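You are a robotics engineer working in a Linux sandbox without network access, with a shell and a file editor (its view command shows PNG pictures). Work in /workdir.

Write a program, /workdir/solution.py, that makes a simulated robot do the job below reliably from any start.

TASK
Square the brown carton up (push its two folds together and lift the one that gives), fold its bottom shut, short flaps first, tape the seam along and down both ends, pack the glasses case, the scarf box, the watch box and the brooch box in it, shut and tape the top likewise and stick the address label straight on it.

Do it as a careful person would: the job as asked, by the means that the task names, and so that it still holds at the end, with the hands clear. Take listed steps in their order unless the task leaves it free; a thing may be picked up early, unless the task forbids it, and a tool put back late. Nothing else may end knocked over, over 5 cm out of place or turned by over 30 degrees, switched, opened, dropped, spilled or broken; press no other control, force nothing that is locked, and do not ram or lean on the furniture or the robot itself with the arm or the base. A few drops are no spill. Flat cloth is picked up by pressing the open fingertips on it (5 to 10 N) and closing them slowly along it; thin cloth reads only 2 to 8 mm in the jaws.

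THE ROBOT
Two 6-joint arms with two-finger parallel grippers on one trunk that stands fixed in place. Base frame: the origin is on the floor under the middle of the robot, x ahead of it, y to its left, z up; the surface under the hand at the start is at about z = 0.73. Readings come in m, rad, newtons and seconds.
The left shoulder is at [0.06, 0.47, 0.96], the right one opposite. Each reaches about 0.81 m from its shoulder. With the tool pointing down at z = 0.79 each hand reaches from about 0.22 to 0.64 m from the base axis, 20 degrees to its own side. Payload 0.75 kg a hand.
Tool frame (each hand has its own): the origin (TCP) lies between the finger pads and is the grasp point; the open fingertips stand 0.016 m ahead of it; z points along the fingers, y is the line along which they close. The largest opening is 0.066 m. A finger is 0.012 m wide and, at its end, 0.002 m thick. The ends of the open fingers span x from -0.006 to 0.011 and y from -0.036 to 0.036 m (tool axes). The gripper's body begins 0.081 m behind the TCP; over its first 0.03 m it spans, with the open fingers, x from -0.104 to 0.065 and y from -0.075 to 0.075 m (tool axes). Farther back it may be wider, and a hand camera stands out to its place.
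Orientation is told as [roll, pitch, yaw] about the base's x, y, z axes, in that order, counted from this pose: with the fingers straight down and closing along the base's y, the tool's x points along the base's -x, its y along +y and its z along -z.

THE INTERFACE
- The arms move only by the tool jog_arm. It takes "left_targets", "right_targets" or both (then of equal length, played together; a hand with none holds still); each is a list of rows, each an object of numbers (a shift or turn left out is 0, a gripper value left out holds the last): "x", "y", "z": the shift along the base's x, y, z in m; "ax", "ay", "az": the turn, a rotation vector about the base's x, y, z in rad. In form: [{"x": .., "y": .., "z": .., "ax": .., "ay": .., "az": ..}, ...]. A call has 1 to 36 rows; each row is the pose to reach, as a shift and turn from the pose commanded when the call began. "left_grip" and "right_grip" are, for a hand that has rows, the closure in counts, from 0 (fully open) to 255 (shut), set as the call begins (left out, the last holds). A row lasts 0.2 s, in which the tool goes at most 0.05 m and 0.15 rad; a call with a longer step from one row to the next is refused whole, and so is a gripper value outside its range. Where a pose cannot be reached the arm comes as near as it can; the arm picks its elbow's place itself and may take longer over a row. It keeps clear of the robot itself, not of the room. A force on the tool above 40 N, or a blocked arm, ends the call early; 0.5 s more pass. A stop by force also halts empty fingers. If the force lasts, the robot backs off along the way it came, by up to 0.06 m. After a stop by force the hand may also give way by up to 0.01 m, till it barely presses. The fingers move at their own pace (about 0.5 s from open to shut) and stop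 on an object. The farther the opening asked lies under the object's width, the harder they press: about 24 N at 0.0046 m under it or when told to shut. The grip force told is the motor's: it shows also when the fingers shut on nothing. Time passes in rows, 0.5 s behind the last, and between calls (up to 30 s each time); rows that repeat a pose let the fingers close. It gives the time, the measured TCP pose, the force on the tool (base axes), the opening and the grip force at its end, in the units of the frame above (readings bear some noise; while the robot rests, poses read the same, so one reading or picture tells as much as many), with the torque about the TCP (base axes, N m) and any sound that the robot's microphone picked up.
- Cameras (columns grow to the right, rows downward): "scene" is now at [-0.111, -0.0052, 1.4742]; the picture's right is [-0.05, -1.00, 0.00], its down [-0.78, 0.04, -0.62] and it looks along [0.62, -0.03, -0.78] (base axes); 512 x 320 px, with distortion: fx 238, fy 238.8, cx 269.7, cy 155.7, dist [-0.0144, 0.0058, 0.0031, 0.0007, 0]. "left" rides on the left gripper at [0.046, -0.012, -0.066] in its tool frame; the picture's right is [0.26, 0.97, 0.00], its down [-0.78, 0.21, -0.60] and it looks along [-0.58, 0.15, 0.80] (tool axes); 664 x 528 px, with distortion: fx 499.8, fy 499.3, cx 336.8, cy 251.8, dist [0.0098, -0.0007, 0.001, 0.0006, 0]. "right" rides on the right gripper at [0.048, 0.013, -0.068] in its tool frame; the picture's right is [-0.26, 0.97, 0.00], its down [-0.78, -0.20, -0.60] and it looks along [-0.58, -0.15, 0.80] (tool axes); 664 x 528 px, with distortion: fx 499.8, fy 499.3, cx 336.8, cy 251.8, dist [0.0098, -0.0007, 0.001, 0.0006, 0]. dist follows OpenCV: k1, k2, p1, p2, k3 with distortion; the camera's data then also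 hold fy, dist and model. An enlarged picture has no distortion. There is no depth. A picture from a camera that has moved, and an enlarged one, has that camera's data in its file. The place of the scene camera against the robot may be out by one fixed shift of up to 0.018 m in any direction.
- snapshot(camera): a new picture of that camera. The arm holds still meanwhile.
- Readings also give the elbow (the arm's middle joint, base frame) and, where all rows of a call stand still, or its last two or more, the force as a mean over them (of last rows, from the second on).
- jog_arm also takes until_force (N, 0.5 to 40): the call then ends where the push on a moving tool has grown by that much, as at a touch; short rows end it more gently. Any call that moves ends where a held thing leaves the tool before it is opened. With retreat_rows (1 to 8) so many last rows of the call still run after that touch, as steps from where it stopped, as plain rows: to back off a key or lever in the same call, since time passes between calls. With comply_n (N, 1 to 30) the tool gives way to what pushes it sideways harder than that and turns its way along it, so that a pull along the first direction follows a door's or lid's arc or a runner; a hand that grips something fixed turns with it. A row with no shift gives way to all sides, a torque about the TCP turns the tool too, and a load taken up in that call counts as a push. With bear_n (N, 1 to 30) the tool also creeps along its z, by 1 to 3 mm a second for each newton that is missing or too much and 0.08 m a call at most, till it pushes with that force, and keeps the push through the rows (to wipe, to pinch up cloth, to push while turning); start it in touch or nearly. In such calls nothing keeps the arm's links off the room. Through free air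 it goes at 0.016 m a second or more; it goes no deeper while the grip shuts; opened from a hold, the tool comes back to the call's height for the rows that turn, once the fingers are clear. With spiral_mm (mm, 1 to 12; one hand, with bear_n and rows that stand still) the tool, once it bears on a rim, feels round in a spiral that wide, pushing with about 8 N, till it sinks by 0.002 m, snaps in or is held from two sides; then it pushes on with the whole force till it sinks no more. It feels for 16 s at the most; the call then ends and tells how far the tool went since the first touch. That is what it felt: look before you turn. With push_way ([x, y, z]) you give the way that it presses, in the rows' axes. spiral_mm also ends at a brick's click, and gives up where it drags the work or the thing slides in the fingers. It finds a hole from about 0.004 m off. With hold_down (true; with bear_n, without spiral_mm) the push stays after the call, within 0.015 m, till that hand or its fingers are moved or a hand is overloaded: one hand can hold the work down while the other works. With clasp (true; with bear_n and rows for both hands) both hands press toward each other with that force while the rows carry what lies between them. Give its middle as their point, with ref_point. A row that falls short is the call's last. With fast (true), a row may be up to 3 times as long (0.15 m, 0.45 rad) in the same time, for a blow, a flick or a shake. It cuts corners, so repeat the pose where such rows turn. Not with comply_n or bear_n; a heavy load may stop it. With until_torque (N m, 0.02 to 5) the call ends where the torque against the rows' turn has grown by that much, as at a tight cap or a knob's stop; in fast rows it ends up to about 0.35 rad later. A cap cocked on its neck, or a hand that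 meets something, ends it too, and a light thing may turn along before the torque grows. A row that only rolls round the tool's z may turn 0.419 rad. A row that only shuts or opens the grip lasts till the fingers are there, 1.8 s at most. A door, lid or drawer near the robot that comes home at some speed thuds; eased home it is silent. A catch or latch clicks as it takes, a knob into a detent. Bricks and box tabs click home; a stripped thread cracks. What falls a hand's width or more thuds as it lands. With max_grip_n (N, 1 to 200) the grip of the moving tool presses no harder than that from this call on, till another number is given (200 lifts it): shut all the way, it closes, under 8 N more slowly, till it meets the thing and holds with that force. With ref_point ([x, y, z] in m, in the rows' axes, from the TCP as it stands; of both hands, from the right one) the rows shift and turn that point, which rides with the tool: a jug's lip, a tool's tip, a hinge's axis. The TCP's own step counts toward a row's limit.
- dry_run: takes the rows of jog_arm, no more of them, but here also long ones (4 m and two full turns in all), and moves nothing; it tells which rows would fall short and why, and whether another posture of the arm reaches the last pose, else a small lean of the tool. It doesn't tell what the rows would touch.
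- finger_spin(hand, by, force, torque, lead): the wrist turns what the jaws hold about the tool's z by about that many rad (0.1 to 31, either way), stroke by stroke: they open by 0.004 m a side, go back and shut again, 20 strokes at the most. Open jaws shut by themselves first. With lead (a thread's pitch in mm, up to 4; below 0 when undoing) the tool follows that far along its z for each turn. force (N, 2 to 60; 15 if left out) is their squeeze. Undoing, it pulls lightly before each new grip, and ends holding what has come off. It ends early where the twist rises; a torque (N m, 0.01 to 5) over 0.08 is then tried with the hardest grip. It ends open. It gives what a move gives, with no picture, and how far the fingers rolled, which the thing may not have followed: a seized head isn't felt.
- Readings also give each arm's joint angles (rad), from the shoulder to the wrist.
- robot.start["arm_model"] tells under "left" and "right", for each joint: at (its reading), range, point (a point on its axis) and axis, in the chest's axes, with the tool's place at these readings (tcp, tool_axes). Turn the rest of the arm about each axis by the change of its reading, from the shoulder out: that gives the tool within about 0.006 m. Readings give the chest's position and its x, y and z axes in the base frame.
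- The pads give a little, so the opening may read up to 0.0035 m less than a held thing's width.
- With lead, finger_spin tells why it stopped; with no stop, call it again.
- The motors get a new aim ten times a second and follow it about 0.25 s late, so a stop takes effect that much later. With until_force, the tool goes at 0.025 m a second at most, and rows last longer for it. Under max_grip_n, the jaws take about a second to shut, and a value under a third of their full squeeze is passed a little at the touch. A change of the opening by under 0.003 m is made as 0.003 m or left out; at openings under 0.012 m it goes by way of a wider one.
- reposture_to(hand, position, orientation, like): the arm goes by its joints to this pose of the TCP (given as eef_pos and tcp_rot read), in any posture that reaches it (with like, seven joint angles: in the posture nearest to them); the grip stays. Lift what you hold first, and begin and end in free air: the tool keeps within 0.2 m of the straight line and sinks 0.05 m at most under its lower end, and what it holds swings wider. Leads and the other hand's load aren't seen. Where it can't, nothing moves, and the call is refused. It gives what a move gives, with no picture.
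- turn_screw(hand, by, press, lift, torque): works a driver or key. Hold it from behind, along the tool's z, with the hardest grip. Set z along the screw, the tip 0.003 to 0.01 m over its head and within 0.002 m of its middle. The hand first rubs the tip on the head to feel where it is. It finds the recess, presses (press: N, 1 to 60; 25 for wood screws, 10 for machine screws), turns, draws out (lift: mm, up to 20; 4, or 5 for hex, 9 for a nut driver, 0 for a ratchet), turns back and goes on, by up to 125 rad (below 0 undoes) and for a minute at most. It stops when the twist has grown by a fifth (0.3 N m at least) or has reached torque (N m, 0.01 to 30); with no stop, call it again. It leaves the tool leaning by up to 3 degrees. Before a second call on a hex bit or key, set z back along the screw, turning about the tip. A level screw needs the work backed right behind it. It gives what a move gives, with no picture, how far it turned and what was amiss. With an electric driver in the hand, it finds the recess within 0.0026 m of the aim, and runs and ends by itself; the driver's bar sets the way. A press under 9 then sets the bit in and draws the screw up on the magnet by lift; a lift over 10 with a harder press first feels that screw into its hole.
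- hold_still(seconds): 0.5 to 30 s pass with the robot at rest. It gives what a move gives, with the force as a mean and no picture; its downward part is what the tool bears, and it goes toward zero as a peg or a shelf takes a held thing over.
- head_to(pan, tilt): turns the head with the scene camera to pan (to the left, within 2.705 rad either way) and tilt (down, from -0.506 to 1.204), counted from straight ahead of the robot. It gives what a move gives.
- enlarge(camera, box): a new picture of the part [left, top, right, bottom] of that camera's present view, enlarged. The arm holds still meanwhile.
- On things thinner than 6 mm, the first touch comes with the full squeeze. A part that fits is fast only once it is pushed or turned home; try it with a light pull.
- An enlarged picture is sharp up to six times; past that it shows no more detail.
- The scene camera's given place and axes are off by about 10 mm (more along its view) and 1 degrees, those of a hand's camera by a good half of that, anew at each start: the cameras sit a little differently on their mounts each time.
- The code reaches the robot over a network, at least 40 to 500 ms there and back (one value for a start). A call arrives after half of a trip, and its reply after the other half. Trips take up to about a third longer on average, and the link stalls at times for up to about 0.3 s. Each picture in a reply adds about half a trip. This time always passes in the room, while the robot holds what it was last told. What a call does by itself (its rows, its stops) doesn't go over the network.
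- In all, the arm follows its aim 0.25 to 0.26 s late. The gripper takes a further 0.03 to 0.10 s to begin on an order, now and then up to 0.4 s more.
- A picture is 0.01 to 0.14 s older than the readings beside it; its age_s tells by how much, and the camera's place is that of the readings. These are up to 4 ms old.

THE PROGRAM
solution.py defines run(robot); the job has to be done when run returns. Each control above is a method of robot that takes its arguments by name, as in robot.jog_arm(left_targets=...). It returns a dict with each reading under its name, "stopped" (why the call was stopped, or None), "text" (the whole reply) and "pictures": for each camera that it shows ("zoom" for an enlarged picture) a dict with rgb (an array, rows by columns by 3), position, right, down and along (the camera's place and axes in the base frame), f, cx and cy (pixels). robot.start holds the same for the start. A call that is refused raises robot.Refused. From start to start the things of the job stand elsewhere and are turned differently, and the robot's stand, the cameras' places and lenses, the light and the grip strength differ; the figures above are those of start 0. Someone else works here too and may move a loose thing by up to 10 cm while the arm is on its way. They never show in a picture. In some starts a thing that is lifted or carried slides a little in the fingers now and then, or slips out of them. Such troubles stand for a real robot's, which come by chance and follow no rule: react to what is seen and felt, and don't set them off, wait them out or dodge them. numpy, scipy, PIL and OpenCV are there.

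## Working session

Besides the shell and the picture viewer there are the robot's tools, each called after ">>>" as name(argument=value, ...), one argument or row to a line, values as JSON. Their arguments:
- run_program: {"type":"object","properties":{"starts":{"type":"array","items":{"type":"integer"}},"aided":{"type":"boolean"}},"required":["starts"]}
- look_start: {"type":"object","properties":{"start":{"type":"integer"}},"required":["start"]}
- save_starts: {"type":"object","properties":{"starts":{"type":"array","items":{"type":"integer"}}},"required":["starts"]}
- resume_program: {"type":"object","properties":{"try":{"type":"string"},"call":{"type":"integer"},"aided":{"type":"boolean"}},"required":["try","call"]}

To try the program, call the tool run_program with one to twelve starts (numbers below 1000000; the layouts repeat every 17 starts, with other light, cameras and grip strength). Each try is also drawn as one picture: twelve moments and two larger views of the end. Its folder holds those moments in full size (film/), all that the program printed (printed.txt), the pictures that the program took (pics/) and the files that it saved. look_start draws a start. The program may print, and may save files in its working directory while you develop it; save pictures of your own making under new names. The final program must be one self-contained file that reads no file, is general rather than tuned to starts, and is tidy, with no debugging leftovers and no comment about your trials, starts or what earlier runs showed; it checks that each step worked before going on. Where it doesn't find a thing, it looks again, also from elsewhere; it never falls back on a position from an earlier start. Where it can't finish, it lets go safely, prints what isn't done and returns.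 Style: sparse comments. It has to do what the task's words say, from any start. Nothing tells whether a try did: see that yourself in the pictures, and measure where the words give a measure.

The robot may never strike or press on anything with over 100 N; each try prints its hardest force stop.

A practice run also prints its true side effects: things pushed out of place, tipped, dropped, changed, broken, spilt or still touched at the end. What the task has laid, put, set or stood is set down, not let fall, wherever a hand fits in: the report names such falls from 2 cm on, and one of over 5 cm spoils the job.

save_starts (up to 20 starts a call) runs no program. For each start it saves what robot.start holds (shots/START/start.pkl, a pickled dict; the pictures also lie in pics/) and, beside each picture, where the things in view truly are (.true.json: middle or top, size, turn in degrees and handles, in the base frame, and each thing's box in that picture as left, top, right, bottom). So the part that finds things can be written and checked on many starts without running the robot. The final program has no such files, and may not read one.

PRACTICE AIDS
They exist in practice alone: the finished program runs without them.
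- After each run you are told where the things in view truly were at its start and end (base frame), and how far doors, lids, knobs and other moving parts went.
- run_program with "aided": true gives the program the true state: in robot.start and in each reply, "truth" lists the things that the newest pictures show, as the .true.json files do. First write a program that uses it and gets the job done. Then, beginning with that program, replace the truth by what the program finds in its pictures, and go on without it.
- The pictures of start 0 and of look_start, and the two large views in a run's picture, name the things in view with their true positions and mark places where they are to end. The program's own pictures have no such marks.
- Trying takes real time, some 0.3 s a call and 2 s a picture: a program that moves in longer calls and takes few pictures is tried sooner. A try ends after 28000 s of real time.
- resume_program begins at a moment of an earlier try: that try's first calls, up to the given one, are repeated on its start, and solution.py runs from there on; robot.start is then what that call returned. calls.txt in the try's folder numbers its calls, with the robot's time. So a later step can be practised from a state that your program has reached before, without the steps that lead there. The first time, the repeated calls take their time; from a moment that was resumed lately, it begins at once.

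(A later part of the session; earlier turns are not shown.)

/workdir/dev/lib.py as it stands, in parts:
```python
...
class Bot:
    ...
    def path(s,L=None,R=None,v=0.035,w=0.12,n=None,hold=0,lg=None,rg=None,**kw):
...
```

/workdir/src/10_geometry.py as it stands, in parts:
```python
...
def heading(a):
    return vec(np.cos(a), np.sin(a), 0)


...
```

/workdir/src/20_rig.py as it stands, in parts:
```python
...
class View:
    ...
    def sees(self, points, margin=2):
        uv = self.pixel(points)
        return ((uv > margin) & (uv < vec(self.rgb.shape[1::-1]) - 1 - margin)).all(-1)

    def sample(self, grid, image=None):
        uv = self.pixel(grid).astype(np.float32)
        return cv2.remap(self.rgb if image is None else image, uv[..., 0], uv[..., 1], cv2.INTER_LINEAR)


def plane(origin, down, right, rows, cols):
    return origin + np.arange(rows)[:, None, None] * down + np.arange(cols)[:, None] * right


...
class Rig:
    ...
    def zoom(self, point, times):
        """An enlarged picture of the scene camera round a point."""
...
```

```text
truly, at the start (base frame, m): brown carton middle [0.474, -0.123, 0.732], turned -88.0 degrees; glasses case middle [0.405, 0.118, 0.748], turned -89.0 degrees; brown carton inside top [0.43, -0.125, 0.818], turned -88.0 degrees; scarf box middle [0.506, 0.125, 0.745], turned -87.0 degrees; watch box middle [0.312, 0.147, 0.75], turned -97.0 degrees; brooch box middle [0.47, 0.269, 0.744], turned 126.0 degrees; address label middle [0.632, 0.178, 0.805], turned -73.0 degrees; brown carton left bottom flap middle [0.383, -0.091, 0.739], turned to 0.0 degrees (shut 90.0, open 0.0); brown carton front bottom flap middle [0.381, -0.126, 0.732], turned to 0.0 degrees (shut 90.0, open 0.0); brown carton left wall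 middle [0.473, -0.088, 0.739], turned to 2.0 degrees (shut 90.0, open 0.0); brown carton back bottom flap middle [0.386, -0.296, 0.742], turned to 0.0 degrees (shut 90.0, open 0.0); brown carton back wall middle [0.48, -0.293, 0.742], turned to 178.0 degrees (shut 90.0, open 0.0); brown carton left top flap middle [0.563, -0.085, 0.739], turned to 0.0 degrees (shut 90.0, open 0.0); brown carton front top flap middle [0.568, -0.12, 0.732], turned to 0.0 degrees (shut 90.0, open 0.0); brown carton back top flap middle [0.574, -0.29, 0.742], turned to 0.0 degrees (shut 90.0, open 0.0); phone bridge middle [0.517, 0.345, 0.747], turned -90.0 degrees
truly, at the end (base frame, m): brown carton middle [0.474, -0.123, 0.732], turned -88.0 degrees; glasses case middle [0.405, 0.118, 0.748], turned -89.0 degrees; brown carton inside top [0.43, -0.125, 0.818], turned -88.0 degrees; scarf box middle [0.506, 0.125, 0.745], turned -87.0 degrees; watch box middle [0.312, 0.147, 0.75], turned -97.0 degrees; brooch box middle [0.47, 0.269, 0.744], turned 126.0 degrees; address label middle [0.632, 0.178, 0.805], turned -73.0 degrees; battery pack middle [0.342, 0.54, 0.753], turned -86.0 degrees; side rail middle [0.517, 0.512, 0.747], turned -90.0 degrees; light bar middle [0.517, 0.461, 0.752], turned 0.0 degrees; side rail middle [0.517, 0.562, 0.747], turned -90.0 degrees; light bar middle [0.517, 0.409, 0.752], turned 0.0 degrees; bar rest middle [0.517, 0.45, 0.736], turned -90.0 degrees; red tape gun middle [0.477, -0.503, 0.759], turned 15.0 degrees; phone bridge middle [0.517, 0.345, 0.747], turned -90.0 degrees; orange t-shirt middle [0.54, -0.759, 0.76], its own corners (two of the hem, then the upper outer ends) [[0.553, -0.793, 0.737], [0.557, -0.766, 0.731], [0.625, -0.701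, 0.731], [0.439, -0.787, 0.731]], the middle of its top edge [0.522, -0.715, 0.732], 21% lying open
truly, parts that move: brown carton left bottom flap turns from 90 (shut) to 0 (open) degrees: 0 at the start, 0 to 0 on the way, 0 at the end; brown carton front bottom flap turns from 90 (shut) to 0 (open) degrees: 0 at the start, 0 to 0 on the way, 0 at the end; brown carton left wall turns from 90 (shut) to 0 (open) degrees: 2 at the start, 2 to 2 on the way, 2 at the end; brown carton back bottom flap turns from 90 (shut) to 0 (open) degrees: 0 at the start, 0 to 0 on the way, 0 at the end; brown carton back wall turns from 90 (shut) to 0 (open) degrees: 178 at the start, 178 to 178 on the way, 178 at the end; brown carton left top flap turns from 90 (shut) to 0 (open) degrees: 0 at the start, 0 to 0 on the way, 0 at the end; brown carton front top flap turns from 90 (shut) to 0 (open) degrees: 0 at the start, 0 to 0 on the way, 0 at the end; brown carton back top flap turns from 90 (shut) to 0 (open) degrees: 0 at the start, 0 to 0 on the way, 0 at the end
tracks 783 t 31 {'left': array([-0.6, -0.3,  0.1,  2.4,  0.7,  1.1]), 'right': array([-0.4,  0.2, -0.3,  0.5,  2.3,  5.5])} [-0.    -0.008 -0.006  0.01   0.023 -0.022]
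MARK surveyed call 43 t=98.2

start 11: the program ran to its end; ended at 86 s after 43 calls; force stops 0; side effects: none; picture: runs/067_start11/film.png
truly, at the start (base frame, m): brown carton middle [0.487, -0.145, 0.732], turned -90.0 degrees; glasses case middle [0.448, 0.16, 0.748], turned 99.0 degrees; brown carton inside top [0.442, -0.145, 0.818], turned -90.0 degrees; scarf box middle [0.549, 0.12, 0.745], turned -71.0 degrees; watch box middle [0.34, 0.099, 0.75], turned -162.0 degrees; brooch box middle [0.35, 0.181, 0.744], turned 118.0 degrees; address label middle [0.65, 0.115, 0.805], turned -90.0 degrees; brown carton left bottom flap middle [0.397, -0.11, 0.739], turned to 0.0 degrees (shut 90.0, open 0.0); brown carton front bottom flap middle [0.393, -0.145, 0.732], turned to 0.0 degrees (shut 90.0, open 0.0); brown carton left wall middle [0.487, -0.11, 0.739], turned to 2.0 degrees (shut 90.0, open 0.0); brown carton back bottom flap middle [0.393, -0.315, 0.742], turned to 0.0 degrees (shut 90.0, open 0.0); brown carton back wall middle [0.487, -0.315, 0.742], turned to 178.0 degrees (shut 90.0, open 0.0); brown carton left top flap middle [0.577, -0.11, 0.739], turned to 0.0 degrees (shut 90.0, open 0.0); brown carton front top flap middle [0.581, -0.145, 0.732], turned to 0.0 degrees (shut 90.0, open 0.0); brown carton back top flap middle [0.581, -0.315, 0.742], turned to 0.0 degrees (shut 90.0, open 0.0)
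truly, at the end (base frame, m): brown carton middle [0.487, -0.145, 0.732], turned -90.0 degrees; glasses case middle [0.448, 0.16, 0.748], turned 99.0 degrees; brown carton inside top [0.442, -0.145, 0.818], turned -90.0 degrees; scarf box middle [0.549, 0.12, 0.745], turned -71.0 degrees; watch box middle [0.34, 0.099, 0.75], turned -162.0 degrees; brooch box middle [0.35, 0.181, 0.744], turned 118.0 degrees; address label middle [0.65, 0.115, 0.805], turned -90.0 degrees; battery pack middle [0.392, 0.49, 0.753], turned -86.0 degrees; purple turntable middle [0.382, 0.655, 0.739], turned -90.0 degrees; red tape gun middle [0.501, -0.566, 0.759], turned 10.0 degrees; side rail middle [0.567, 0.512, 0.747], turned -90.0 degrees; side rail middle [0.567, 0.462, 0.747], turned -90.0 degrees; light bar middle [0.567, 0.411, 0.752], turned 0.0 degrees; bar rest middle [0.567, 0.4, 0.736], turned -90.0 degrees; light bar middle [0.567, 0.359, 0.752], turned 0.0 degrees; brown carton right bottom flap middle [0.397, -0.35, 0.735], turned to -0.0 degrees (shut 90.0, open 0.0)
truly, parts that move: brown carton left bottom flap turns from 90 (shut) to 0 (open) degrees: 0 at the start, 0 to 0 on the way, 0 at the end; brown carton front bottom flap turns from 90 (shut) to 0 (open) degrees: 0 at the start, 0 to 0 on the way, 0 at the end; brown carton left wall turns from 90 (shut) to 0 (open) degrees: 2 at the start, 2 to 2 on the way, 2 at the end; brown carton back bottom flap turns from 90 (shut) to 0 (open) degrees: 0 at the start, 0 to 0 on the way, 0 at the end; brown carton back wall turns from 90 (shut) to 0 (open) degrees: 178 at the start, 178 to 178 on the way, 178 at the end; brown carton left top flap turns from 90 (shut) to 0 (open) degrees: 0 at the start, 0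 to 0 on the way, 0 at the end; brown carton front top flap turns from 90 (shut) to 0 (open) degrees: 0 at the start, 0 to 0 on the way, 0 at the end; brown carton back top flap turns from 90 (shut) to 0 (open) degrees: 0 at the start, 0 to 0 on the way, 0 at the end
tracks 654 t 11 {'left': array([ 0.9,  0. ,  0. ,  1.5, -2.9, -2.2]), 'right': array([-2.7,  0. , -0. ,  3.5,  3. , -3.7])} [-0.021 -0.009  0.016 -0.011 -0.004 -0.011]
MARK surveyed call 43 t=85.8

start 12: the program ran to its end; ended at 96 s after 43 calls; force stops 0; side effects: none; picture: runs/067_start12/film.png
truly, at the start (base frame, m): brown carton middle [0.526, -0.181, 0.732], turned -92.0 degrees; glasses case middle [0.4, 0.048, 0.748], turned -96.0 degrees; brown carton inside top [0.481, -0.18, 0.818], turned -92.0 degrees; scarf box middle [0.484, 0.027, 0.745], turned -84.0 degrees; watch box middle [0.38, 0.186, 0.75], turned -165.0 degrees; brooch box middle [0.299, 0.089, 0.744], turned -105.0 degrees; address label middle [0.593, 0.072, 0.805], turned -73.0 degrees; brown carton left bottom flap middle [0.437, -0.143, 0.739], turned to 0.0 degrees (shut 90.0, open 0.0); brown carton front bottom flap middle [0.432, -0.178, 0.732], turned to 0.0 degrees (shut 90.0, open 0.0); brown carton left wall middle [0.527, -0.146, 0.739], turned to 2.0 degrees (shut 90.0, open 0.0); brown carton back bottom flap middle [0.426, -0.348, 0.742], turned to 0.0 degrees (shut 90.0, open 0.0); brown carton back wall middle [0.519, -0.351, 0.742], turned to 178.0 degrees (shut 90.0, open 0.0); phone bridge middle [0.517, 0.245, 0.747], turned -90.0 degrees; brown carton left top flap middle [0.617, -0.149, 0.739], turned to 0.0 degrees (shut 90.0, open 0.0); label feeder middle [0.618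, 0.08, 0.767], turned -73.0 degrees
truly, at the end (base frame, m): brown carton middle [0.526, -0.181, 0.732], turned -92.0 degrees; glasses case middle [0.4, 0.048, 0.748], turned -96.0 degrees; brown carton inside top [0.481, -0.18, 0.818], turned -92.0 degrees; scarf box middle [0.484, 0.027, 0.745], turned -84.0 degrees; watch box middle [0.38, 0.186, 0.75], turned -165.0 degrees; brooch box middle [0.299, 0.089, 0.744], turned -105.0 degrees; address label middle [0.593, 0.072, 0.805], turned -73.0 degrees; battery pack middle [0.342, 0.44, 0.753], turned -86.0 degrees; purple turntable middle [0.332, 0.605, 0.739], turned -90.0 degrees; red tape gun middle [0.472, -0.598, 0.759], turned 9.0 degrees; side rail middle [0.517, 0.462, 0.747], turned -90.0 degrees; side rail middle [0.517, 0.412, 0.747], turned -90.0 degrees; light bar middle [0.517, 0.361, 0.752], turned 0.0 degrees; bar rest middle [0.517, 0.35, 0.736], turned -90.0 degrees; light bar middle [0.517, 0.309, 0.752], turned 0.0 degrees; brown carton right bottom flap middle [0.428, -0.383, 0.735], turned to -0.0 degrees (shut 90.0, open 0.0)
truly, parts that move: brown carton left bottom flap turns from 90 (shut) to 0 (open) degrees: 0 at the start, 0 to 0 on the way, 0 at the end; brown carton front bottom flap turns from 90 (shut) to 0 (open) degrees: 0 at the start, 0 to 0 on the way, 0 at the end; brown carton left wall turns from 90 (shut) to 0 (open) degrees: 2 at the start, 2 to 2 on the way, 2 at the end; brown carton back bottom flap turns from 90 (shut) to 0 (open) degrees: 0 at the start, 0 to 0 on the way, 0 at the end; brown carton back wall turns from 90 (shut) to 0 (open) degrees: 178 at the start, 178 to 178 on the way, 178 at the end; brown carton left top flap turns from 90 (shut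) to 0 (open) degrees: 0 at the start, 0 to 0 on the way, 0 at the end; brown carton right bottom flap turns from 90 (shut) to 0 (open) degrees: -0 at the start, -0 to -0 on the way, -0 at the end; brown carton front top flap turns from 90 (shut) to 0 (open) degrees: 0 at the start, 0 to 0 on the way, 0 at the end
tracks 737 t 26 {'left': array([ 0.1, -0.3,  0. ,  0.7, -2. ,  1.7]), 'right': array([-0.3,  0. , -0.3, -0.1, -0.4,  1.8])} [ 0.007 -0.02   0.005  0.008 -0.007  0.001]
MARK surveyed call 43 t=96.0

start 13: the program ran to its end; ended at 79 s after 43 calls; force stops 0; side effects: none; picture: runs/067_start13/film.png
truly, at the start (base frame, m): brown carton middle [0.479, -0.192, 0.732], turned -76.0 degrees; glasses case middle [0.482, 0.044, 0.748], turned -85.0 degrees; brown carton inside top [0.436, -0.203, 0.818], turned -76.0 degrees; scarf box middle [0.558, 0.075, 0.745], turned -90.0 degrees; watch box middle [0.37, 0.037, 0.75], turned 113.0 degrees; brooch box middle [0.414, 0.268, 0.744], turned 5.0 degrees; address label middle [0.659, 0.137, 0.805], turned -87.0 degrees; purple turntable middle [0.382, 0.655, 0.739], turned -90.0 degrees; brown carton left bottom flap middle [0.383, -0.18, 0.739], turned to 0.0 degrees (shut 90.0, open 0.0); brown carton front bottom flap middle [0.388, -0.215, 0.732], turned to 0.0 degrees (shut 90.0, open 0.0); slotted post middle [0.467, 0.89, 0.817], turned -90.0 degrees; brown carton left wall middle [0.47, -0.158, 0.739], turned to 2.0 degrees (shut 90.0, open 0.0); battery pack middle [0.392, 0.49, 0.753], turned -86.0 degrees; brown carton back bottom flap middle [0.43, -0.38, 0.742], turned to 0.0 degrees (shut 90.0, open 0.0); brown carton back wall middle [0.521, -0.356, 0.742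], turned to 178.0 degrees (shut 90.0, open 0.0); brown carton left top flap middle [0.557, -0.136, 0.739], turned to 0.0 degrees (shut 90.0, open 0.0)
truly, at the end (base frame, m): brown carton middle [0.479, -0.192, 0.732], turned -76.0 degrees; glasses case middle [0.482, 0.044, 0.748], turned -85.0 degrees; brown carton inside top [0.436, -0.203, 0.818], turned -76.0 degrees; scarf box middle [0.558, 0.075, 0.745], turned -90.0 degrees; watch box middle [0.37, 0.037, 0.75], turned 113.0 degrees; brooch box middle [0.414, 0.268, 0.744], turned 5.0 degrees; address label middle [0.659, 0.137, 0.805], turned -87.0 degrees; battery pack middle [0.392, 0.49, 0.753], turned -86.0 degrees; purple turntable middle [0.382, 0.655, 0.739], turned -90.0 degrees; red tape gun middle [0.491, -0.566, 0.759], turned 9.0 degrees; side rail middle [0.567, 0.512, 0.747], turned -90.0 degrees; side rail middle [0.567, 0.462, 0.747], turned -90.0 degrees; light bar middle [0.567, 0.411, 0.752], turned 0.0 degrees; bar rest middle [0.567, 0.4, 0.736], turned -90.0 degrees; brown carton right bottom flap middle [0.442, -0.413, 0.735], turned to -0.0 degrees (shut 90.0, open 0.0); light bar middle [0.567, 0.359, 0.752], turned 0.0 degrees
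truly, parts that move: brown carton left bottom flap turns from 90 (shut) to 0 (open) degrees: 0 at the start, 0 to 0 on the way, 0 at the end; brown carton front bottom flap turns from 90 (shut) to 0 (open) degrees: 0 at the start, 0 to 0 on the way, 0 at the end; brown carton left wall turns from 90 (shut) to 0 (open) degrees: 2 at the start, 2 to 2 on the way, 2 at the end; brown carton back bottom flap turns from 90 (shut) to 0 (open) degrees: 0 at the start, 0 to 0 on the way, 0 at the end; brown carton back wall turns from 90 (shut) to 0 (open) degrees: 178 at the start, 178 to 178 on the way, 178 at the end; brown carton left top flap turns from 90 (shut) to 0 (open) degrees: 0 at the start, 0 to 0 on the way, 0 at the end; brown carton right bottom flap turns from 90 (shut) to 0 (open) degrees: -0 at the start, -0 to -0 on the way, -0 at the end; brown carton front top flap turns from 90 (shut) to 0 (open) degrees: 0 at the start, 0 to 0 on the way, 0 at the end
tracks 747 t 29 {'left': array([-0.5,  0.3, -0.1,  1.7, -1.3, -0.3]), 'right': array([-0. ,  0.4, -0.1, -0.1, -0.8, -1.6])} [ 0.007 -0.01  -0.005 -0.009  0.005 -0.009]
MARK surveyed call 43 t=79.3

start 14: the program ran to its end; ended at 82 s after 43 calls; force stops 0; side effects: none; picture: runs/067_start14/film.png
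truly, at the start (base frame, m): brown carton middle [0.446, -0.089, 0.732], turned -91.0 degrees; glasses case middle [0.403, 0.155, 0.748], turned -89.0 degrees; brown carton inside top [0.402, -0.088, 0.818], turned -91.0 degrees; scarf box middle [0.5, 0.124, 0.745], turned -100.0 degrees; watch box middle [0.316, 0.108, 0.75], turned 19.0 degrees; brooch box middle [0.373, 0.298, 0.744], turned 133.0 degrees; address label middle [0.637, 0.143, 0.805], turned -112.0 degrees; brown carton front bottom flap middle [0.352, -0.087, 0.732], turned to 0.0 degrees (shut 90.0, open 0.0); brown carton left bottom flap middle [0.357, -0.052, 0.739], turned to 0.0 degrees (shut 90.0, open 0.0); brown carton back bottom flap middle [0.349, -0.257, 0.742], turned to 0.0 degrees (shut 90.0, open 0.0); brown carton left wall middle [0.447, -0.054, 0.739], turned to 2.0 degrees (shut 90.0, open 0.0); brown carton back wall middle [0.443, -0.259, 0.742], turned to 178.0 degrees (shut 90.0, open 0.0); brown carton left top flap middle [0.537, -0.055, 0.739], turned to 0.0 degrees (shut 90.0, open 0.0); brown carton front top flap middle [0.54, -0.091, 0.732], turned to 0.0 degrees (shut 90.0, open 0.0); brown carton back top flap middle [0.537, -0.26, 0.742], turned to 0.0 degrees (shut 90.0, open 0.0); phone bridge middle [0.517, 0.345, 0.747], turned -90.0 degrees
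truly, at the end (base frame, m): brown carton middle [0.446, -0.089, 0.732], turned -91.0 degrees; glasses case middle [0.403, 0.155, 0.748], turned -89.0 degrees; brown carton inside top [0.402, -0.088, 0.818], turned -91.0 degrees; scarf box middle [0.5, 0.124, 0.745], turned -100.0 degrees; watch box middle [0.316, 0.108, 0.75], turned 19.0 degrees; brooch box middle [0.373, 0.298, 0.744], turned 133.0 degrees; address label middle [0.637, 0.143, 0.805], turned -112.0 degrees; battery pack middle [0.342, 0.54, 0.753], turned -86.0 degrees; side rail middle [0.517, 0.512, 0.747], turned -90.0 degrees; light bar middle [0.517, 0.461, 0.752], turned 0.0 degrees; side rail middle [0.517, 0.562, 0.747], turned -90.0 degrees; purple turntable middle [0.332, 0.705, 0.739], turned -90.0 degrees; light bar middle [0.517, 0.409, 0.752], turned 0.0 degrees; bar rest middle [0.517, 0.45, 0.736], turned -90.0 degrees; phone bridge middle [0.517, 0.345, 0.747], turned -90.0 degrees; orange t-shirt middle [0.54, -0.759, 0.76], its own corners (two of the hem, then the upper outer ends) [[0.553, -0.793, 0.737], [0.557, -0.766, 0.731], [0.625, -0.701, 0.731], [0.439, -0.787, 0.731]], the middle of its top edge [0.522, -0.715, 0.732], 21% lying open
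truly, parts that move: brown carton front bottom flap turns from 90 (shut) to 0 (open) degrees: 0 at the start, 0 to 0 on the way, 0 at the end; brown carton left bottom flap turns from 90 (shut) to 0 (open) degrees: 0 at the start, 0 to 0 on the way, 0 at the end; brown carton back bottom flap turns from 90 (shut) to 0 (open) degrees: 0 at the start, 0 to 0 on the way, 0 at the end; brown carton left wall turns from 90 (shut) to 0 (open) degrees: 2 at the start, 2 to 2 on the way, 2 at the end; brown carton back wall turns from 90 (shut) to 0 (open) degrees: 178 at the start, 178 to 178 on the way, 178 at the end; brown carton left top flap turns from 90 (shut) to 0 (open) degrees: 0 at the start, 0 to 0 on the way, 0 at the end; brown carton front top flap turns from 90 (shut) to 0 (open) degrees: 0 at the start, 0 to 0 on the way, 0 at the end; brown carton back top flap turns from 90 (shut) to 0 (open) degrees: 0 at the start, 0 to 0 on the way, 0 at the end
tracks 743 t 36 {'left': array([ 0.6, -0.2,  0.3, -0.3, -0.4,  0.1]), 'right': array([-0.1, -0.2,  0.4, -0.8,  1.3,  6.5])} [-0.013 -0.017  0.005  0.006 -0.014 -0.   ]
MARK surveyed call 43 t=81.6

start 15: the program ran to its end; ended at 80 s after 43 calls; force stops 0; side effects: none; picture: runs/067_start15/film.png
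truly, at the start (base frame, m): brown carton middle [0.487, -0.145, 0.732], turned -90.0 degrees; glasses case middle [0.453, 0.105, 0.748], turned -89.0 degrees; brown carton inside top [0.442, -0.145, 0.818], turned -90.0 degrees; scarf box middle [0.55, 0.125, 0.745], turned 77.0 degrees; watch box middle [0.379, 0.24, 0.75], turned 13.0 degrees; brooch box middle [0.364, 0.044, 0.744], turned -54.0 degrees; address label middle [0.65, 0.115, 0.805], turned -90.0 degrees; purple turntable middle [0.382, 0.655, 0.739], turned -90.0 degrees; brown carton left bottom flap middle [0.397, -0.11, 0.739], turned to 0.0 degrees (shut 90.0, open 0.0); brown carton front bottom flap middle [0.393, -0.145, 0.732], turned to 0.0 degrees (shut 90.0, open 0.0); slotted post middle [0.467, 0.89, 0.817], turned -90.0 degrees; brown carton left wall middle [0.487, -0.11, 0.739], turned to 2.0 degrees (shut 90.0, open 0.0); brown carton back bottom flap middle [0.393, -0.315, 0.742], turned to 0.0 degrees (shut 90.0, open 0.0); slotted post middle [0.527, 0.89, 0.817], turned -90.0 degrees; battery pack middle [0.392, 0.49, 0.753], turned -86.0 degrees; brown carton back wall middle [0.487, -0.315, 0.742], turned to 178.0 degrees (shut 90.0, open 0.0)
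truly, at the end (base frame, m): brown carton middle [0.487, -0.145, 0.732], turned -90.0 degrees; glasses case middle [0.453, 0.105, 0.748], turned -89.0 degrees; brown carton inside top [0.442, -0.145, 0.818], turned -90.0 degrees; scarf box middle [0.55, 0.125, 0.745], turned 77.0 degrees; watch box middle [0.379, 0.24, 0.75], turned 13.0 degrees; brooch box middle [0.364, 0.044, 0.744], turned -54.0 degrees; address label middle [0.65, 0.115, 0.805], turned -90.0 degrees; battery pack middle [0.392, 0.49, 0.753], turned -86.0 degrees; purple turntable middle [0.382, 0.655, 0.739], turned -90.0 degrees; red tape gun middle [0.501, -0.566, 0.759], turned 10.0 degrees; side rail middle [0.567, 0.512, 0.747], turned -90.0 degrees; side rail middle [0.567, 0.462, 0.747], turned -90.0 degrees; light bar middle [0.567, 0.411, 0.752], turned 0.0 degrees; bar rest middle [0.567, 0.4, 0.736], turned -90.0 degrees; light bar middle [0.567, 0.359, 0.752], turned 0.0 degrees; brown carton right bottom flap middle [0.397, -0.35, 0.735], turned to -0.0 degrees (shut 90.0, open 0.0)
truly, parts that move: brown carton left bottom flap turns from 90 (shut) to 0 (open) degrees: 0 at the start, 0 to 0 on the way, 0 at the end; brown carton front bottom flap turns from 90 (shut) to 0 (open) degrees: 0 at the start, 0 to 0 on the way, 0 at the end; brown carton left wall turns from 90 (shut) to 0 (open) degrees: 2 at the start, 2 to 2 on the way, 2 at the end; brown carton back bottom flap turns from 90 (shut) to 0 (open) degrees: 0 at the start, 0 to 0 on the way, 0 at the end; brown carton back wall turns from 90 (shut) to 0 (open) degrees: 178 at the start, 178 to 178 on the way, 178 at the end; brown carton right bottom flap turns from 90 (shut) to 0 (open) degrees: -0 at the start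, -0 to -0 on the way, -0 at the end; brown carton left top flap turns from 90 (shut) to 0 (open) degrees: 0 at the start, 0 to 0 on the way, 0 at the end; brown carton front top flap turns from 90 (shut) to 0 (open) degrees: 0 at the start, 0 to 0 on the way, 0 at the end
tracks 612 t 8 {'left': array([ 1.3,  0.3,  0.4, -1.9, -2.3, -2.4]), 'right': array([-0.9,  0.6, -0.5,  0.3,  2.8, -3.7])} [ 0.008  0.008  0.006 -0.006 -0.013  0.005]
MARK surveyed call 43 t=79.5
```

```bash
ls /workdir/data
```

```text
0.pkl
1.pkl
10.pkl
11.pkl
12.pkl
13.pkl
14.pkl
15.pkl
2.pkl
3.pkl
4.pkl
5.pkl
6.pkl
7.pkl
8.pkl
9.pkl
```

```bash
cd /workdir
cat > dev/vis.py <<'E'
import sys; sys.path.insert(0,'/workdir/dev')
from env import *
import env
def data(k): return pickle.load(open(f'/workdir/data/{k}.pkl','rb'))
def sheet(ims,cols,w,path='/workdir/v/a.png'):
    ims=[cv2.resize(i,(w,int(i.shape[0]*w/i.shape[1])),interpolation=cv2.INTER_AREA) for i in ims]
    ims=[i if i.ndim==3 else np.dstack([i]*3) for i in ims]
    h=max(i.shape[0] for i in ims); out=np.zeros((h*-(-len(ims)//cols),w*cols,3),np.uint8)
    for n,i in enumerate(ims): out[n//cols*h:n//cols*h+i.shape[0],n%cols*w:n%cols*w+w]=i
    cv2.imwrite(path,out[...,::-1])
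E
python3 - <<'E'
import sys; sys.path.insert(0,'/workdir/dev')
from vis import *
D=[data(k) for k in range(16)]
print(D[0]['zooms']['carton'].rgb.shape, D[0]['zooms']['carton'].focal)
sheet([d['zooms']['carton'].rgb for d in D],4,440)
E
```

```text
(320, 512, 3) [591.8 591.8]
```

View /workdir/v/a.png

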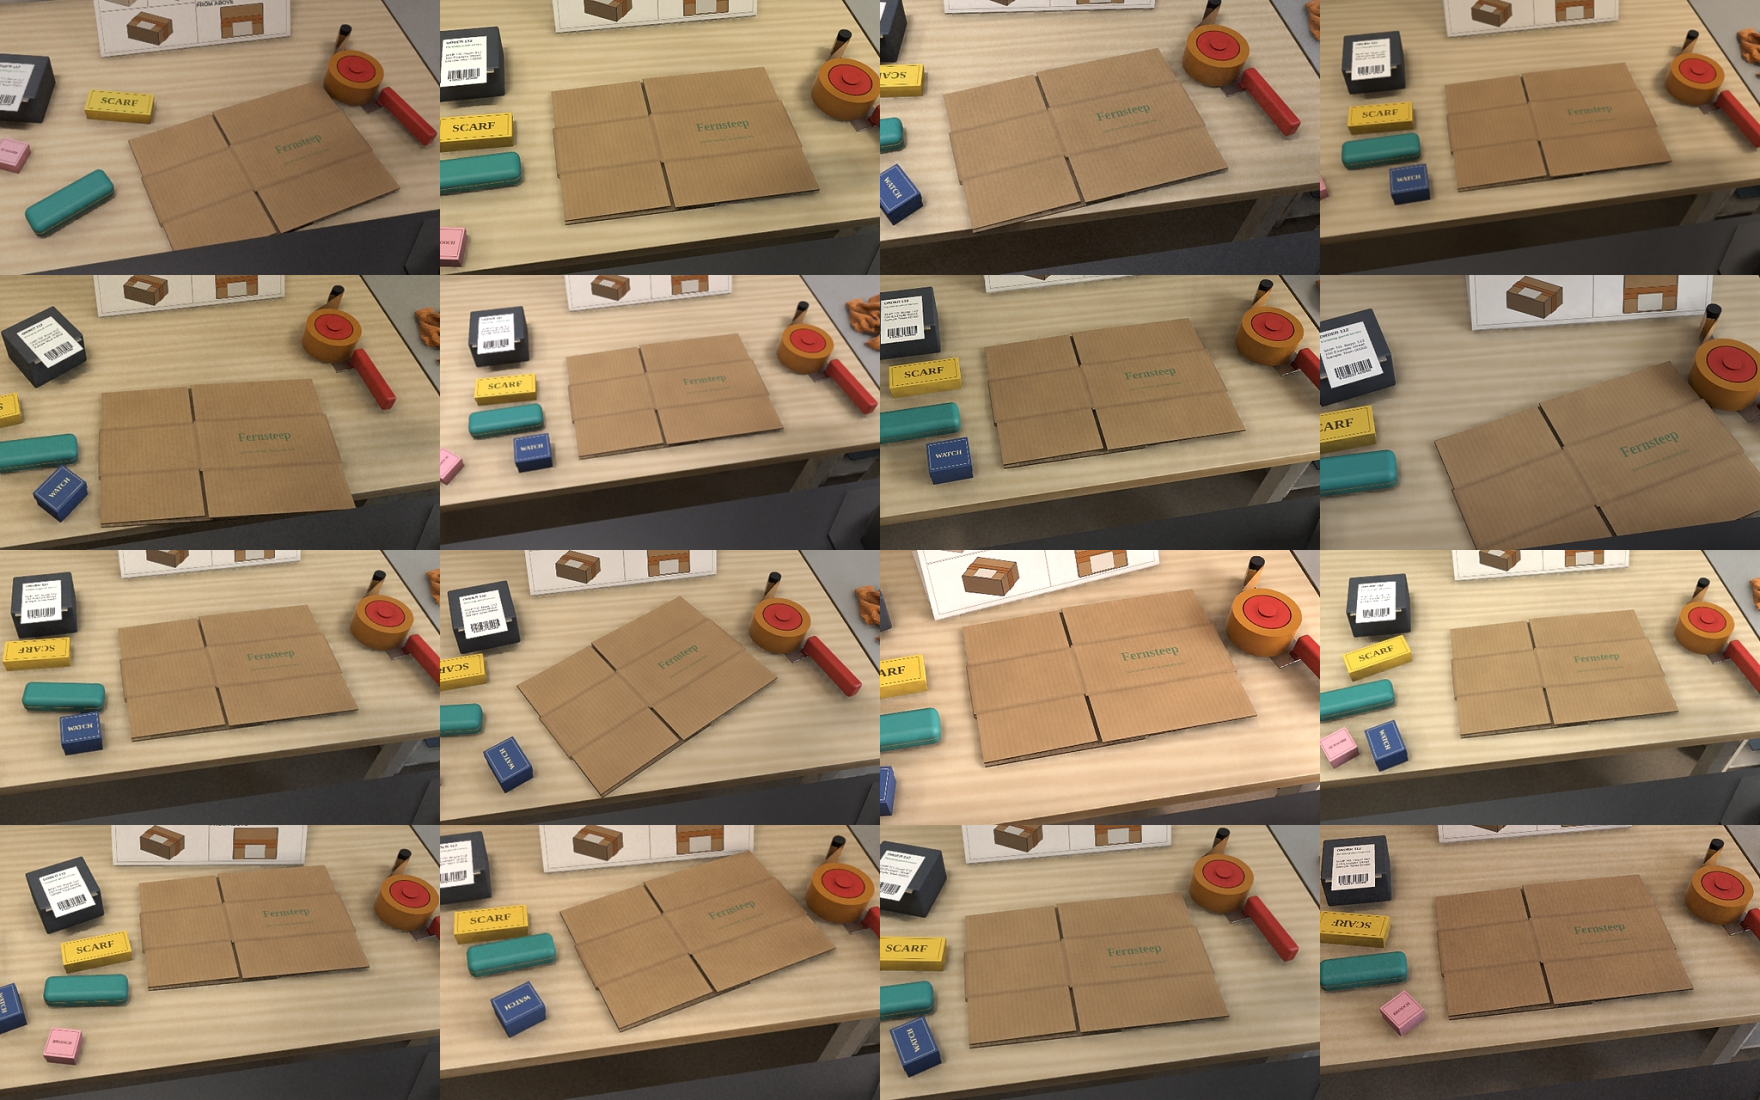

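```bash
cd /workdir && python3 - <<'E'
import sys; sys.path.insert(0,'/workdir/dev')
from vis import *
def chroma(rgb):
    l=np.log(rgb.astype(float)+4); return np.stack([l[...,0]-l[...,1],l[...,2]-l[...,1],l[...,1]],-1)
rows={}
for k in range(16):
    d=data(k); T=d['truth']; S=pickle.load(open(f'shots/{k}/start.pkl','rb'))
    for cam in ('scene','left','right'):
        vs=[v for v in d['views']+list(d['zooms'].values()) if v.name==cam]
        def col(c,yaw,hx,hy,z):
            g=plane(vec(c[0],c[1],z)-heading(yaw)*hx-heading(yaw+np.pi/2)*hy,heading(yaw)*hx/10,heading(yaw+np.pi/2)*hy/10,21,21)
            o=[]
            for v in vs:
                s=v.sees(g)
                if s.mean()>.5:
                    p=v.sample(g)[s]; p=p[p.max(1)>50]
                    if len(p)>50: o.append(np.median(chroma(p),0))
            return np.median(o,0) if o else np.full(3,np.nan)
        g=plane(vec(.32,-.45,.73),X*.01,Y*.01,35,75); P=np.vstack([v.sample(g)[v.sees(g)] for v in vs]); C=chroma(P)
        ok=(P.max(1)>70)&(C[:,0]>-0.05)&(C[:,0]<.4)&(C[:,1]<-.08)&(C[:,1]>-.6); C=C[ok]
        # table = bare patches
        c=T['brown carton']; a=rad(c['yaw']); mid=vec(c['centre'])+heading(a)*.085
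        tb=np.nanmedian([col((.5,.0),0,.1,.012,.73),col((.62,-.05),0,.02,.04,.73),col((.33,.38),0,.03,.03,.73),col((.58,-.44),0,.02,.02,.73)],0)
        rows.setdefault('table '+cam,[]).append(tb)
        rows.setdefault('carton',[]).append(col(mid,a,.18,.1,.74)-tb)
        for n,(l,w,h) in SIZES.items(): rows.setdefault(n,[]).append(col(T[n]['centre'],rad(T[n]['yaw']),l*.4,w*.4,.73+h)-tb)
        l=T['address label']; rows.setdefault('label',[]).append(col(l['centre'],rad(l['yaw']),.035,.05,.805)-tb)
        if 'red tape gun' in T:
            g=T['red tape gun']; rows.setdefault('handle',[]).append(col(g['handles'][0],rad(g['yaw']),.04,.008,.771)-tb)
            o=vec(g['handles'][0])+rz(rad(g['yaw']))@vec(.233-.105+.047,-.034+.057,0); rows.setdefault('roll',[]).append(col(o,rad(g['yaw']),.003,.01,.783)-tb)
for n,r in rows.items():
    r=vec(r); print(f'{n:13s}',np.nanmedian(r,0).round(2),'p5',np.nanpercentile(r,5,0).round(2),'p95',np.nanpercentile(r,95,0).round(2),len(r))
print(data(1)['truth']['red tape gun']); print(data(1)['truth']['glasses case'])
E
```

```text
table scene   [ 0.14 -0.25  5.1 ] p5 [ 0.11 -0.29  4.95] p95 [ 0.18 -0.19  5.25] 16
carton        [ 0.09 -0.11 -0.23] p5 [ 0.01 -0.13 -0.36] p95 [ 0.11 -0.01 -0.04] 48
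glasses case  [-0.86  0.18 -0.15] p5 [-0.92  0.16 -0.27] p95 [-0.77  0.29  0.04] 48
scarf box     [ 0.02 -0.69  0.18] p5 [-0.04 -0.72  0.05] p95 [ 0.07 -0.55  0.36] 48
watch box     [-0.36  0.61 -0.65] p5 [-0.42  0.56 -0.77] p95 [-0.31  0.7  -0.4 ] 48
brooch box    [ 0.18  0.28 -0.01] p5 [-0.02  0.25 -0.36] p95 [0.23 0.36 0.15] 48
label         [-0.13  0.21  0.37] p5 [-0.2   0.17  0.17] p95 [-0.09  0.29  0.58] 48
handle        [ 0.88  0.1  -0.98] p5 [ 0.05  0.05 -1.35] p95 [0.97 0.34 0.15] 48
roll          [ 0.24 -0.2  -0.47] p5 [-0.08 -0.63 -1.11] p95 [ 0.86  0.18 -0.09] 48
table left    [ 0.16 -0.25  5.04] p5 [ 0.1  -0.33  4.79] p95 [ 0.23 -0.2   5.29] 16
table right   [ 0.14 -0.25  5.1 ] p5 [ 0.08 -0.29  4.99] p95 [ 0.2  -0.18  5.28] 16
{'name': 'red tape gun', 'centre': [0.451, -0.566, 0.759], 'size': [0.307, 0.125, 0.058], 'yaw': 10.0, 'tilt': 0, 'foot_top_z': [0.73, 0.788], 'handles': [[0.362, -0.599, 0.759]]}
{'name': 'glasses case', 'centre': [0.403, 0.105, 0.748], 'size': [0.145, 0.05, 0.036], 'yaw': -89.0, 'tilt': 0, 'foot_top_z': [0.73, 0.766]}
```

```bash
cd /workdir && ls runs/027_start1/pics runs/051_start1/pics runs/059_start1/pics runs/044_start1/pics | grep zoom.png | tr '\n' ' ' && python3 - <<'E'
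import sys; sys.path.insert(0,'/workdir/dev')
from vis import *
def chroma(rgb):
    l=np.log(cv2.GaussianBlur(rgb.astype(np.float32),(0,0),0.8)+4); return np.stack([l[...,0]-l[...,1],l[...,2]-l[...,1],l[...,1]],-1)
ims=[data(k)['zooms']['carton'].rgb for k in (0,3,10,15)]+[data(k)['views'][i].rgb for k,i in ((5,4),(10,12))]
for r,n in (('027',2),('044',2),('051',1),('059',1)):
    f=sorted(glob.glob(f'runs/{r}_start1/pics/*zoom.png'))
    ims+=[cv2.imread(x)[...,::-1].copy() for x in ([f[len(f)//2],f[-1]] if n==2 else f[-1:])]
out=[]
for im in ims:
    im=im[:int(im.shape[1]*.625)]
    C=chroma(im); b=C[...,0]-C[...,1]; ok=(b>.2)&(b<.8); ok&=C[...,2]>np.percentile(C[...,2][ok],60); t=np.median(b[ok])
    out+=[im,np.clip(100+(b-t)*500,0,255).astype(np.uint8)]
sheet(out,4,440)
E
```

```text
063_zoom.png 070_zoom.png 074_zoom.png 085_zoom.png 087_zoom.png 090_zoom.png 093_zoom.png 100_zoom.png 103_zoom.png 105_zoom.png 208_zoom.png 210_zoom.png 213_zoom.png 215_zoom.png 236_zoom.png 243_zoom.png 246_zoom.png 249_zoom.png 456_zoom.png 459_zoom.png 461_zoom.png 463_zoom.png 466_zoom.png 470_zoom.png 472_zoom.png 473_zoom.png 476_zoom.png 478_zoom.png 480_zoom.png 
```

View /workdir/v/a.png

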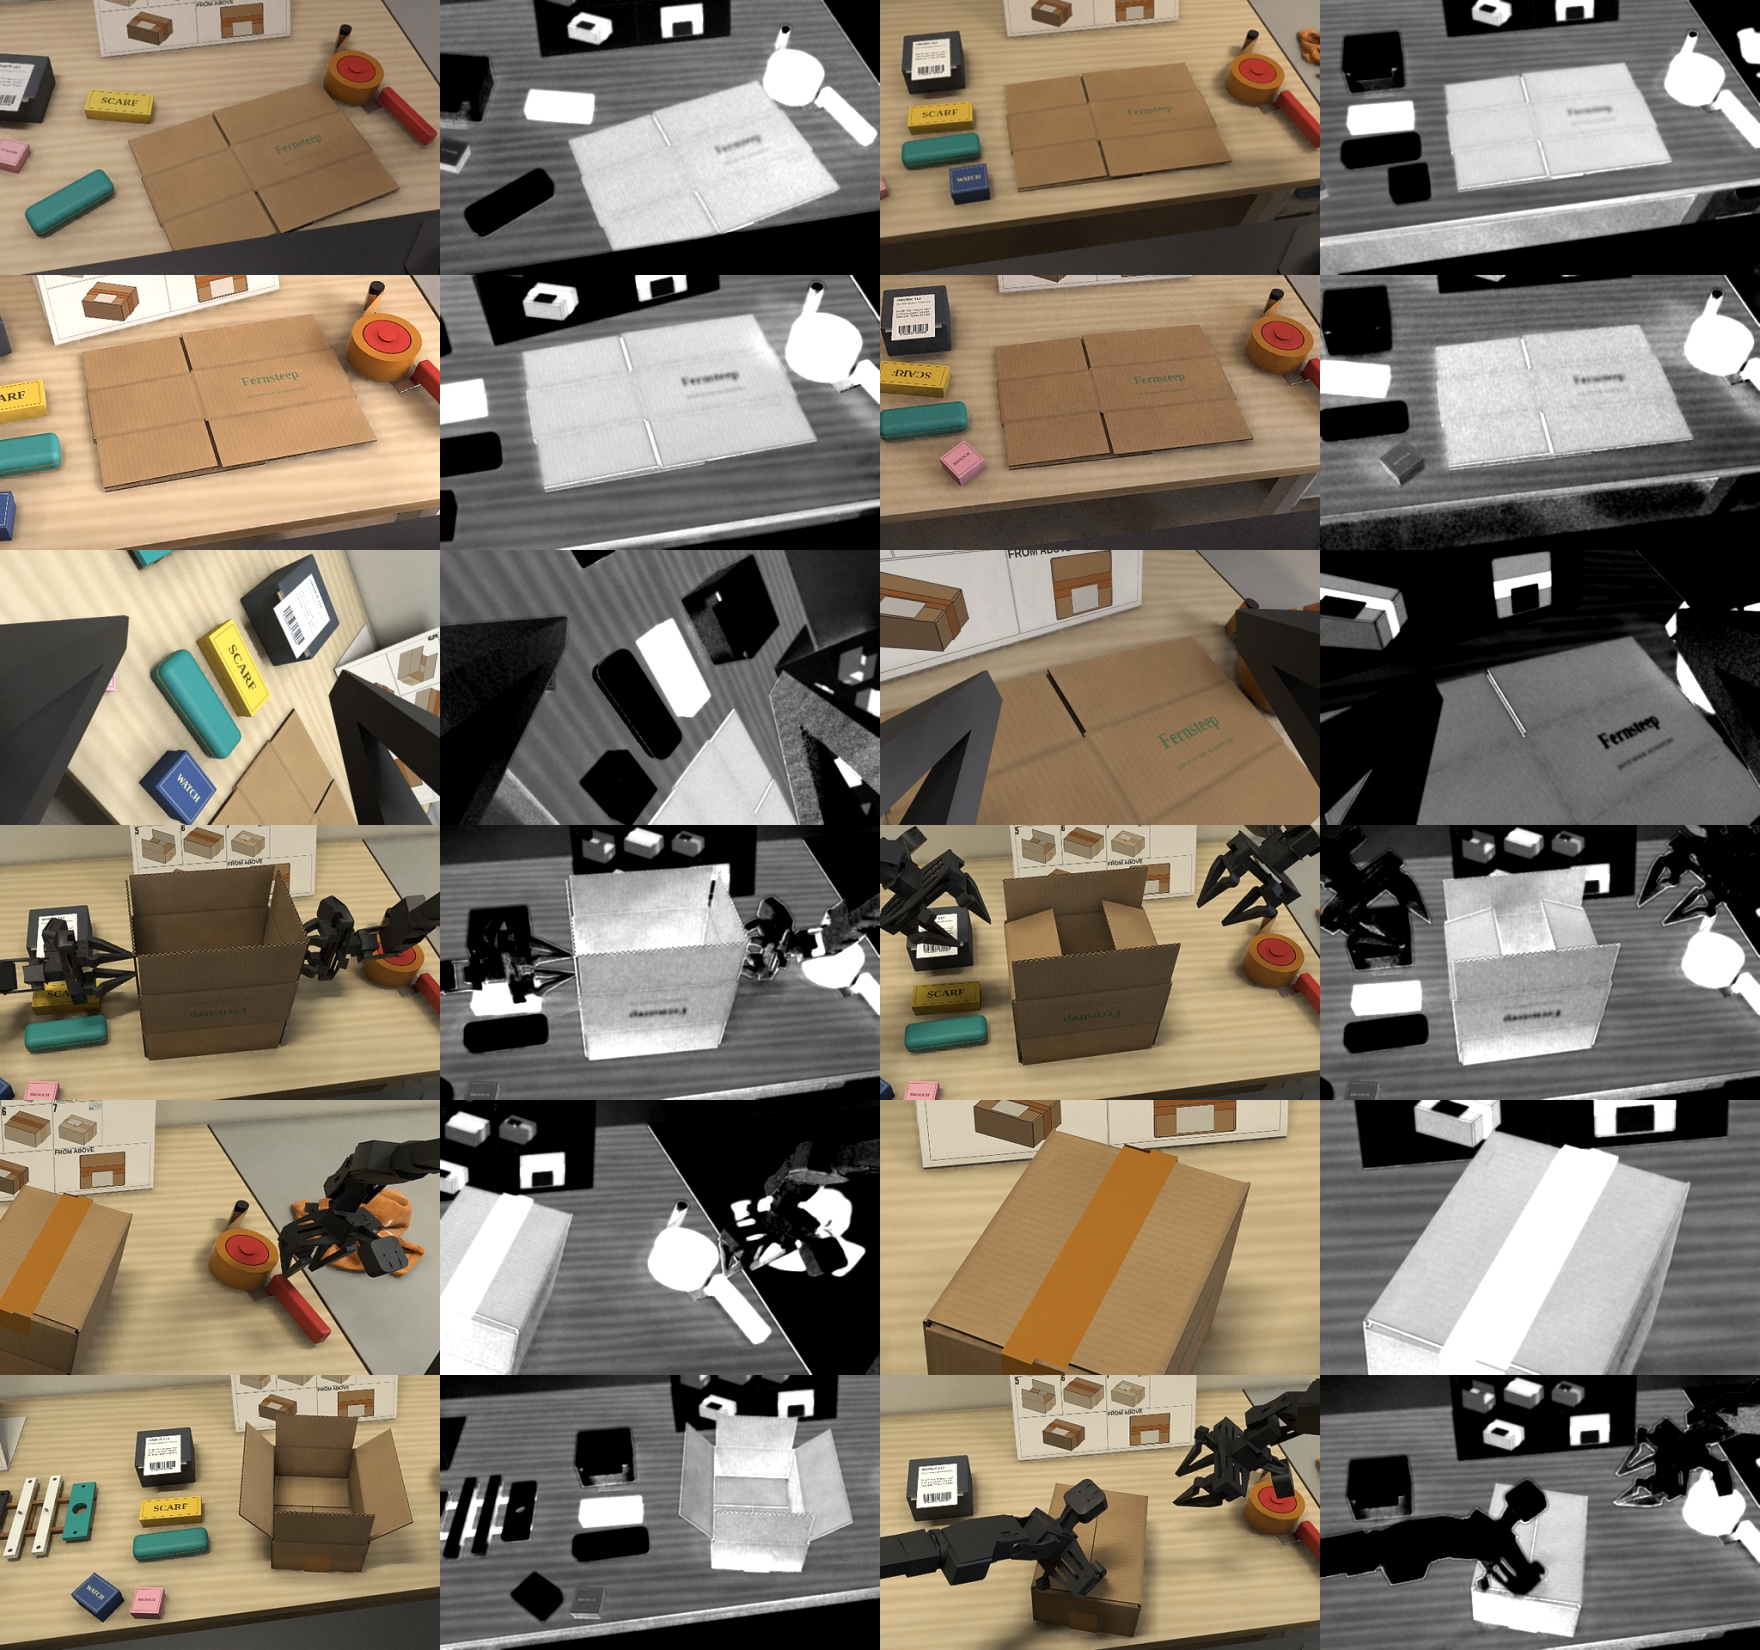

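```bash
cd /workdir && python3 - <<'E'
import sys; sys.path.insert(0,'/workdir/dev')
from vis import *
def chroma(rgb):
    l=np.log(rgb.astype(float)+4); return np.stack([l[...,0]-l[...,1],l[...,2]-l[...,1],l[...,1]],-1)
for k in (1,5,10):
    d=data(k)
    for cam in ('scene','left','right'):
        o=[]
        for v in [v for v in d['views']+list(d['zooms'].values()) if v.name==cam]:
            g=np.vstack([plane(vec(.35,-.012,.73),X*.005,Y*.005,50,6),plane(vec(.6,-.4,.73),X*.005,Y*.05,50,6),plane(vec(.3,.28,.73),X*.003,Y*.02,50,6)])
            P=v.sample(g)[v.sees(g)]; C=chroma(P); C=C[(P.max(1)>80)&(C[:,0]-C[:,1]>.2)&(C[:,0]-C[:,1]<.55)]
            if len(C)>40: o.append(str(np.median(C,0).round(2)))
        print(k,cam,*o)
im=cv2.imread(sorted(glob.glob('runs/044_start1/pics/*zoom.png'))[-1])[...,::-1]; C=chroma(im); print('tape',np.median(C[150:170,215:235],(0,1)),'table',np.median(C[250:300,420:500],(0,1)),'carton',np.median(C[150:170,300:330],(0,1)))
sheet([data(k)['zooms']['gun'].rgb for k in (1,4)]+[data(k)['zooms']['label'].rgb for k in (1,4)]+[data(k)['zooms']['items'].rgb for k in (2,12)]+[data(k)['zooms']['all'].rgb for k in (7,12,13)],3,580)
E
```

```text
1 scene [ 0.12 -0.27  5.21] [ 0.12 -0.28  5.19] [ 0.12 -0.27  5.23] [ 0.11 -0.27  5.22] [ 0.12 -0.27  5.25] [ 0.12 -0.27  5.23]
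1 left [ 0.15 -0.29  5.19] [ 0.15 -0.29  5.07] [ 0.15 -0.29  5.14] [ 0.15 -0.29  5.12] [ 0.15 -0.27  5.17] [ 0.15 -0.29  5.15]
1 right [ 0.12 -0.28  5.26] [ 0.13 -0.29  5.17] [ 0.12 -0.28  5.27] [ 0.12 -0.28  5.24] [ 0.13 -0.29  5.15] [ 0.13 -0.28  5.2 ]
5 scene [ 0.13 -0.18  5.28] [ 0.13 -0.18  5.26] [ 0.13 -0.18  5.26] [ 0.13 -0.18  5.3 ] [ 0.13 -0.19  5.22] [ 0.13 -0.18  5.31] [ 0.13 -0.18  5.29]
5 left [ 0.08 -0.18  5.26] [ 0.07 -0.17  5.31] [ 0.08 -0.18  5.4 ] [ 0.08 -0.18  5.19] [ 0.07 -0.16  5.28] [ 0.08 -0.18  5.36]
5 right [ 0.09 -0.18  5.24] [ 0.1  -0.19  5.25] [ 0.1  -0.2   5.14] [ 0.09 -0.18  5.24] [ 0.1  -0.19  5.29] [ 0.09 -0.19  5.16]
10 scene [ 0.17 -0.22  5.25] [ 0.17 -0.22  5.26] [ 0.17 -0.23  5.23] [ 0.17 -0.22  5.26] [ 0.17 -0.24  5.18] [ 0.17 -0.22  5.26]
10 left [ 0.16 -0.23  5.11] [ 0.16 -0.23  5.15] [ 0.15 -0.22  5.26] [ 0.15 -0.22  5.2 ] [ 0.15 -0.22  5.12] [ 0.16 -0.22  5.22]
10 right [ 0.12 -0.2   5.08] [ 0.13 -0.22  4.98] [ 0.19 -0.28  5.  ] [ 0.11 -0.19  5.22] [ 0.12 -0.21  4.92] [ 0.12 -0.22  4.87]
tape [ 0.433 -0.978  4.762] table [ 0.117 -0.277  5.124] carton [ 0.212 -0.402  4.97 ]
```

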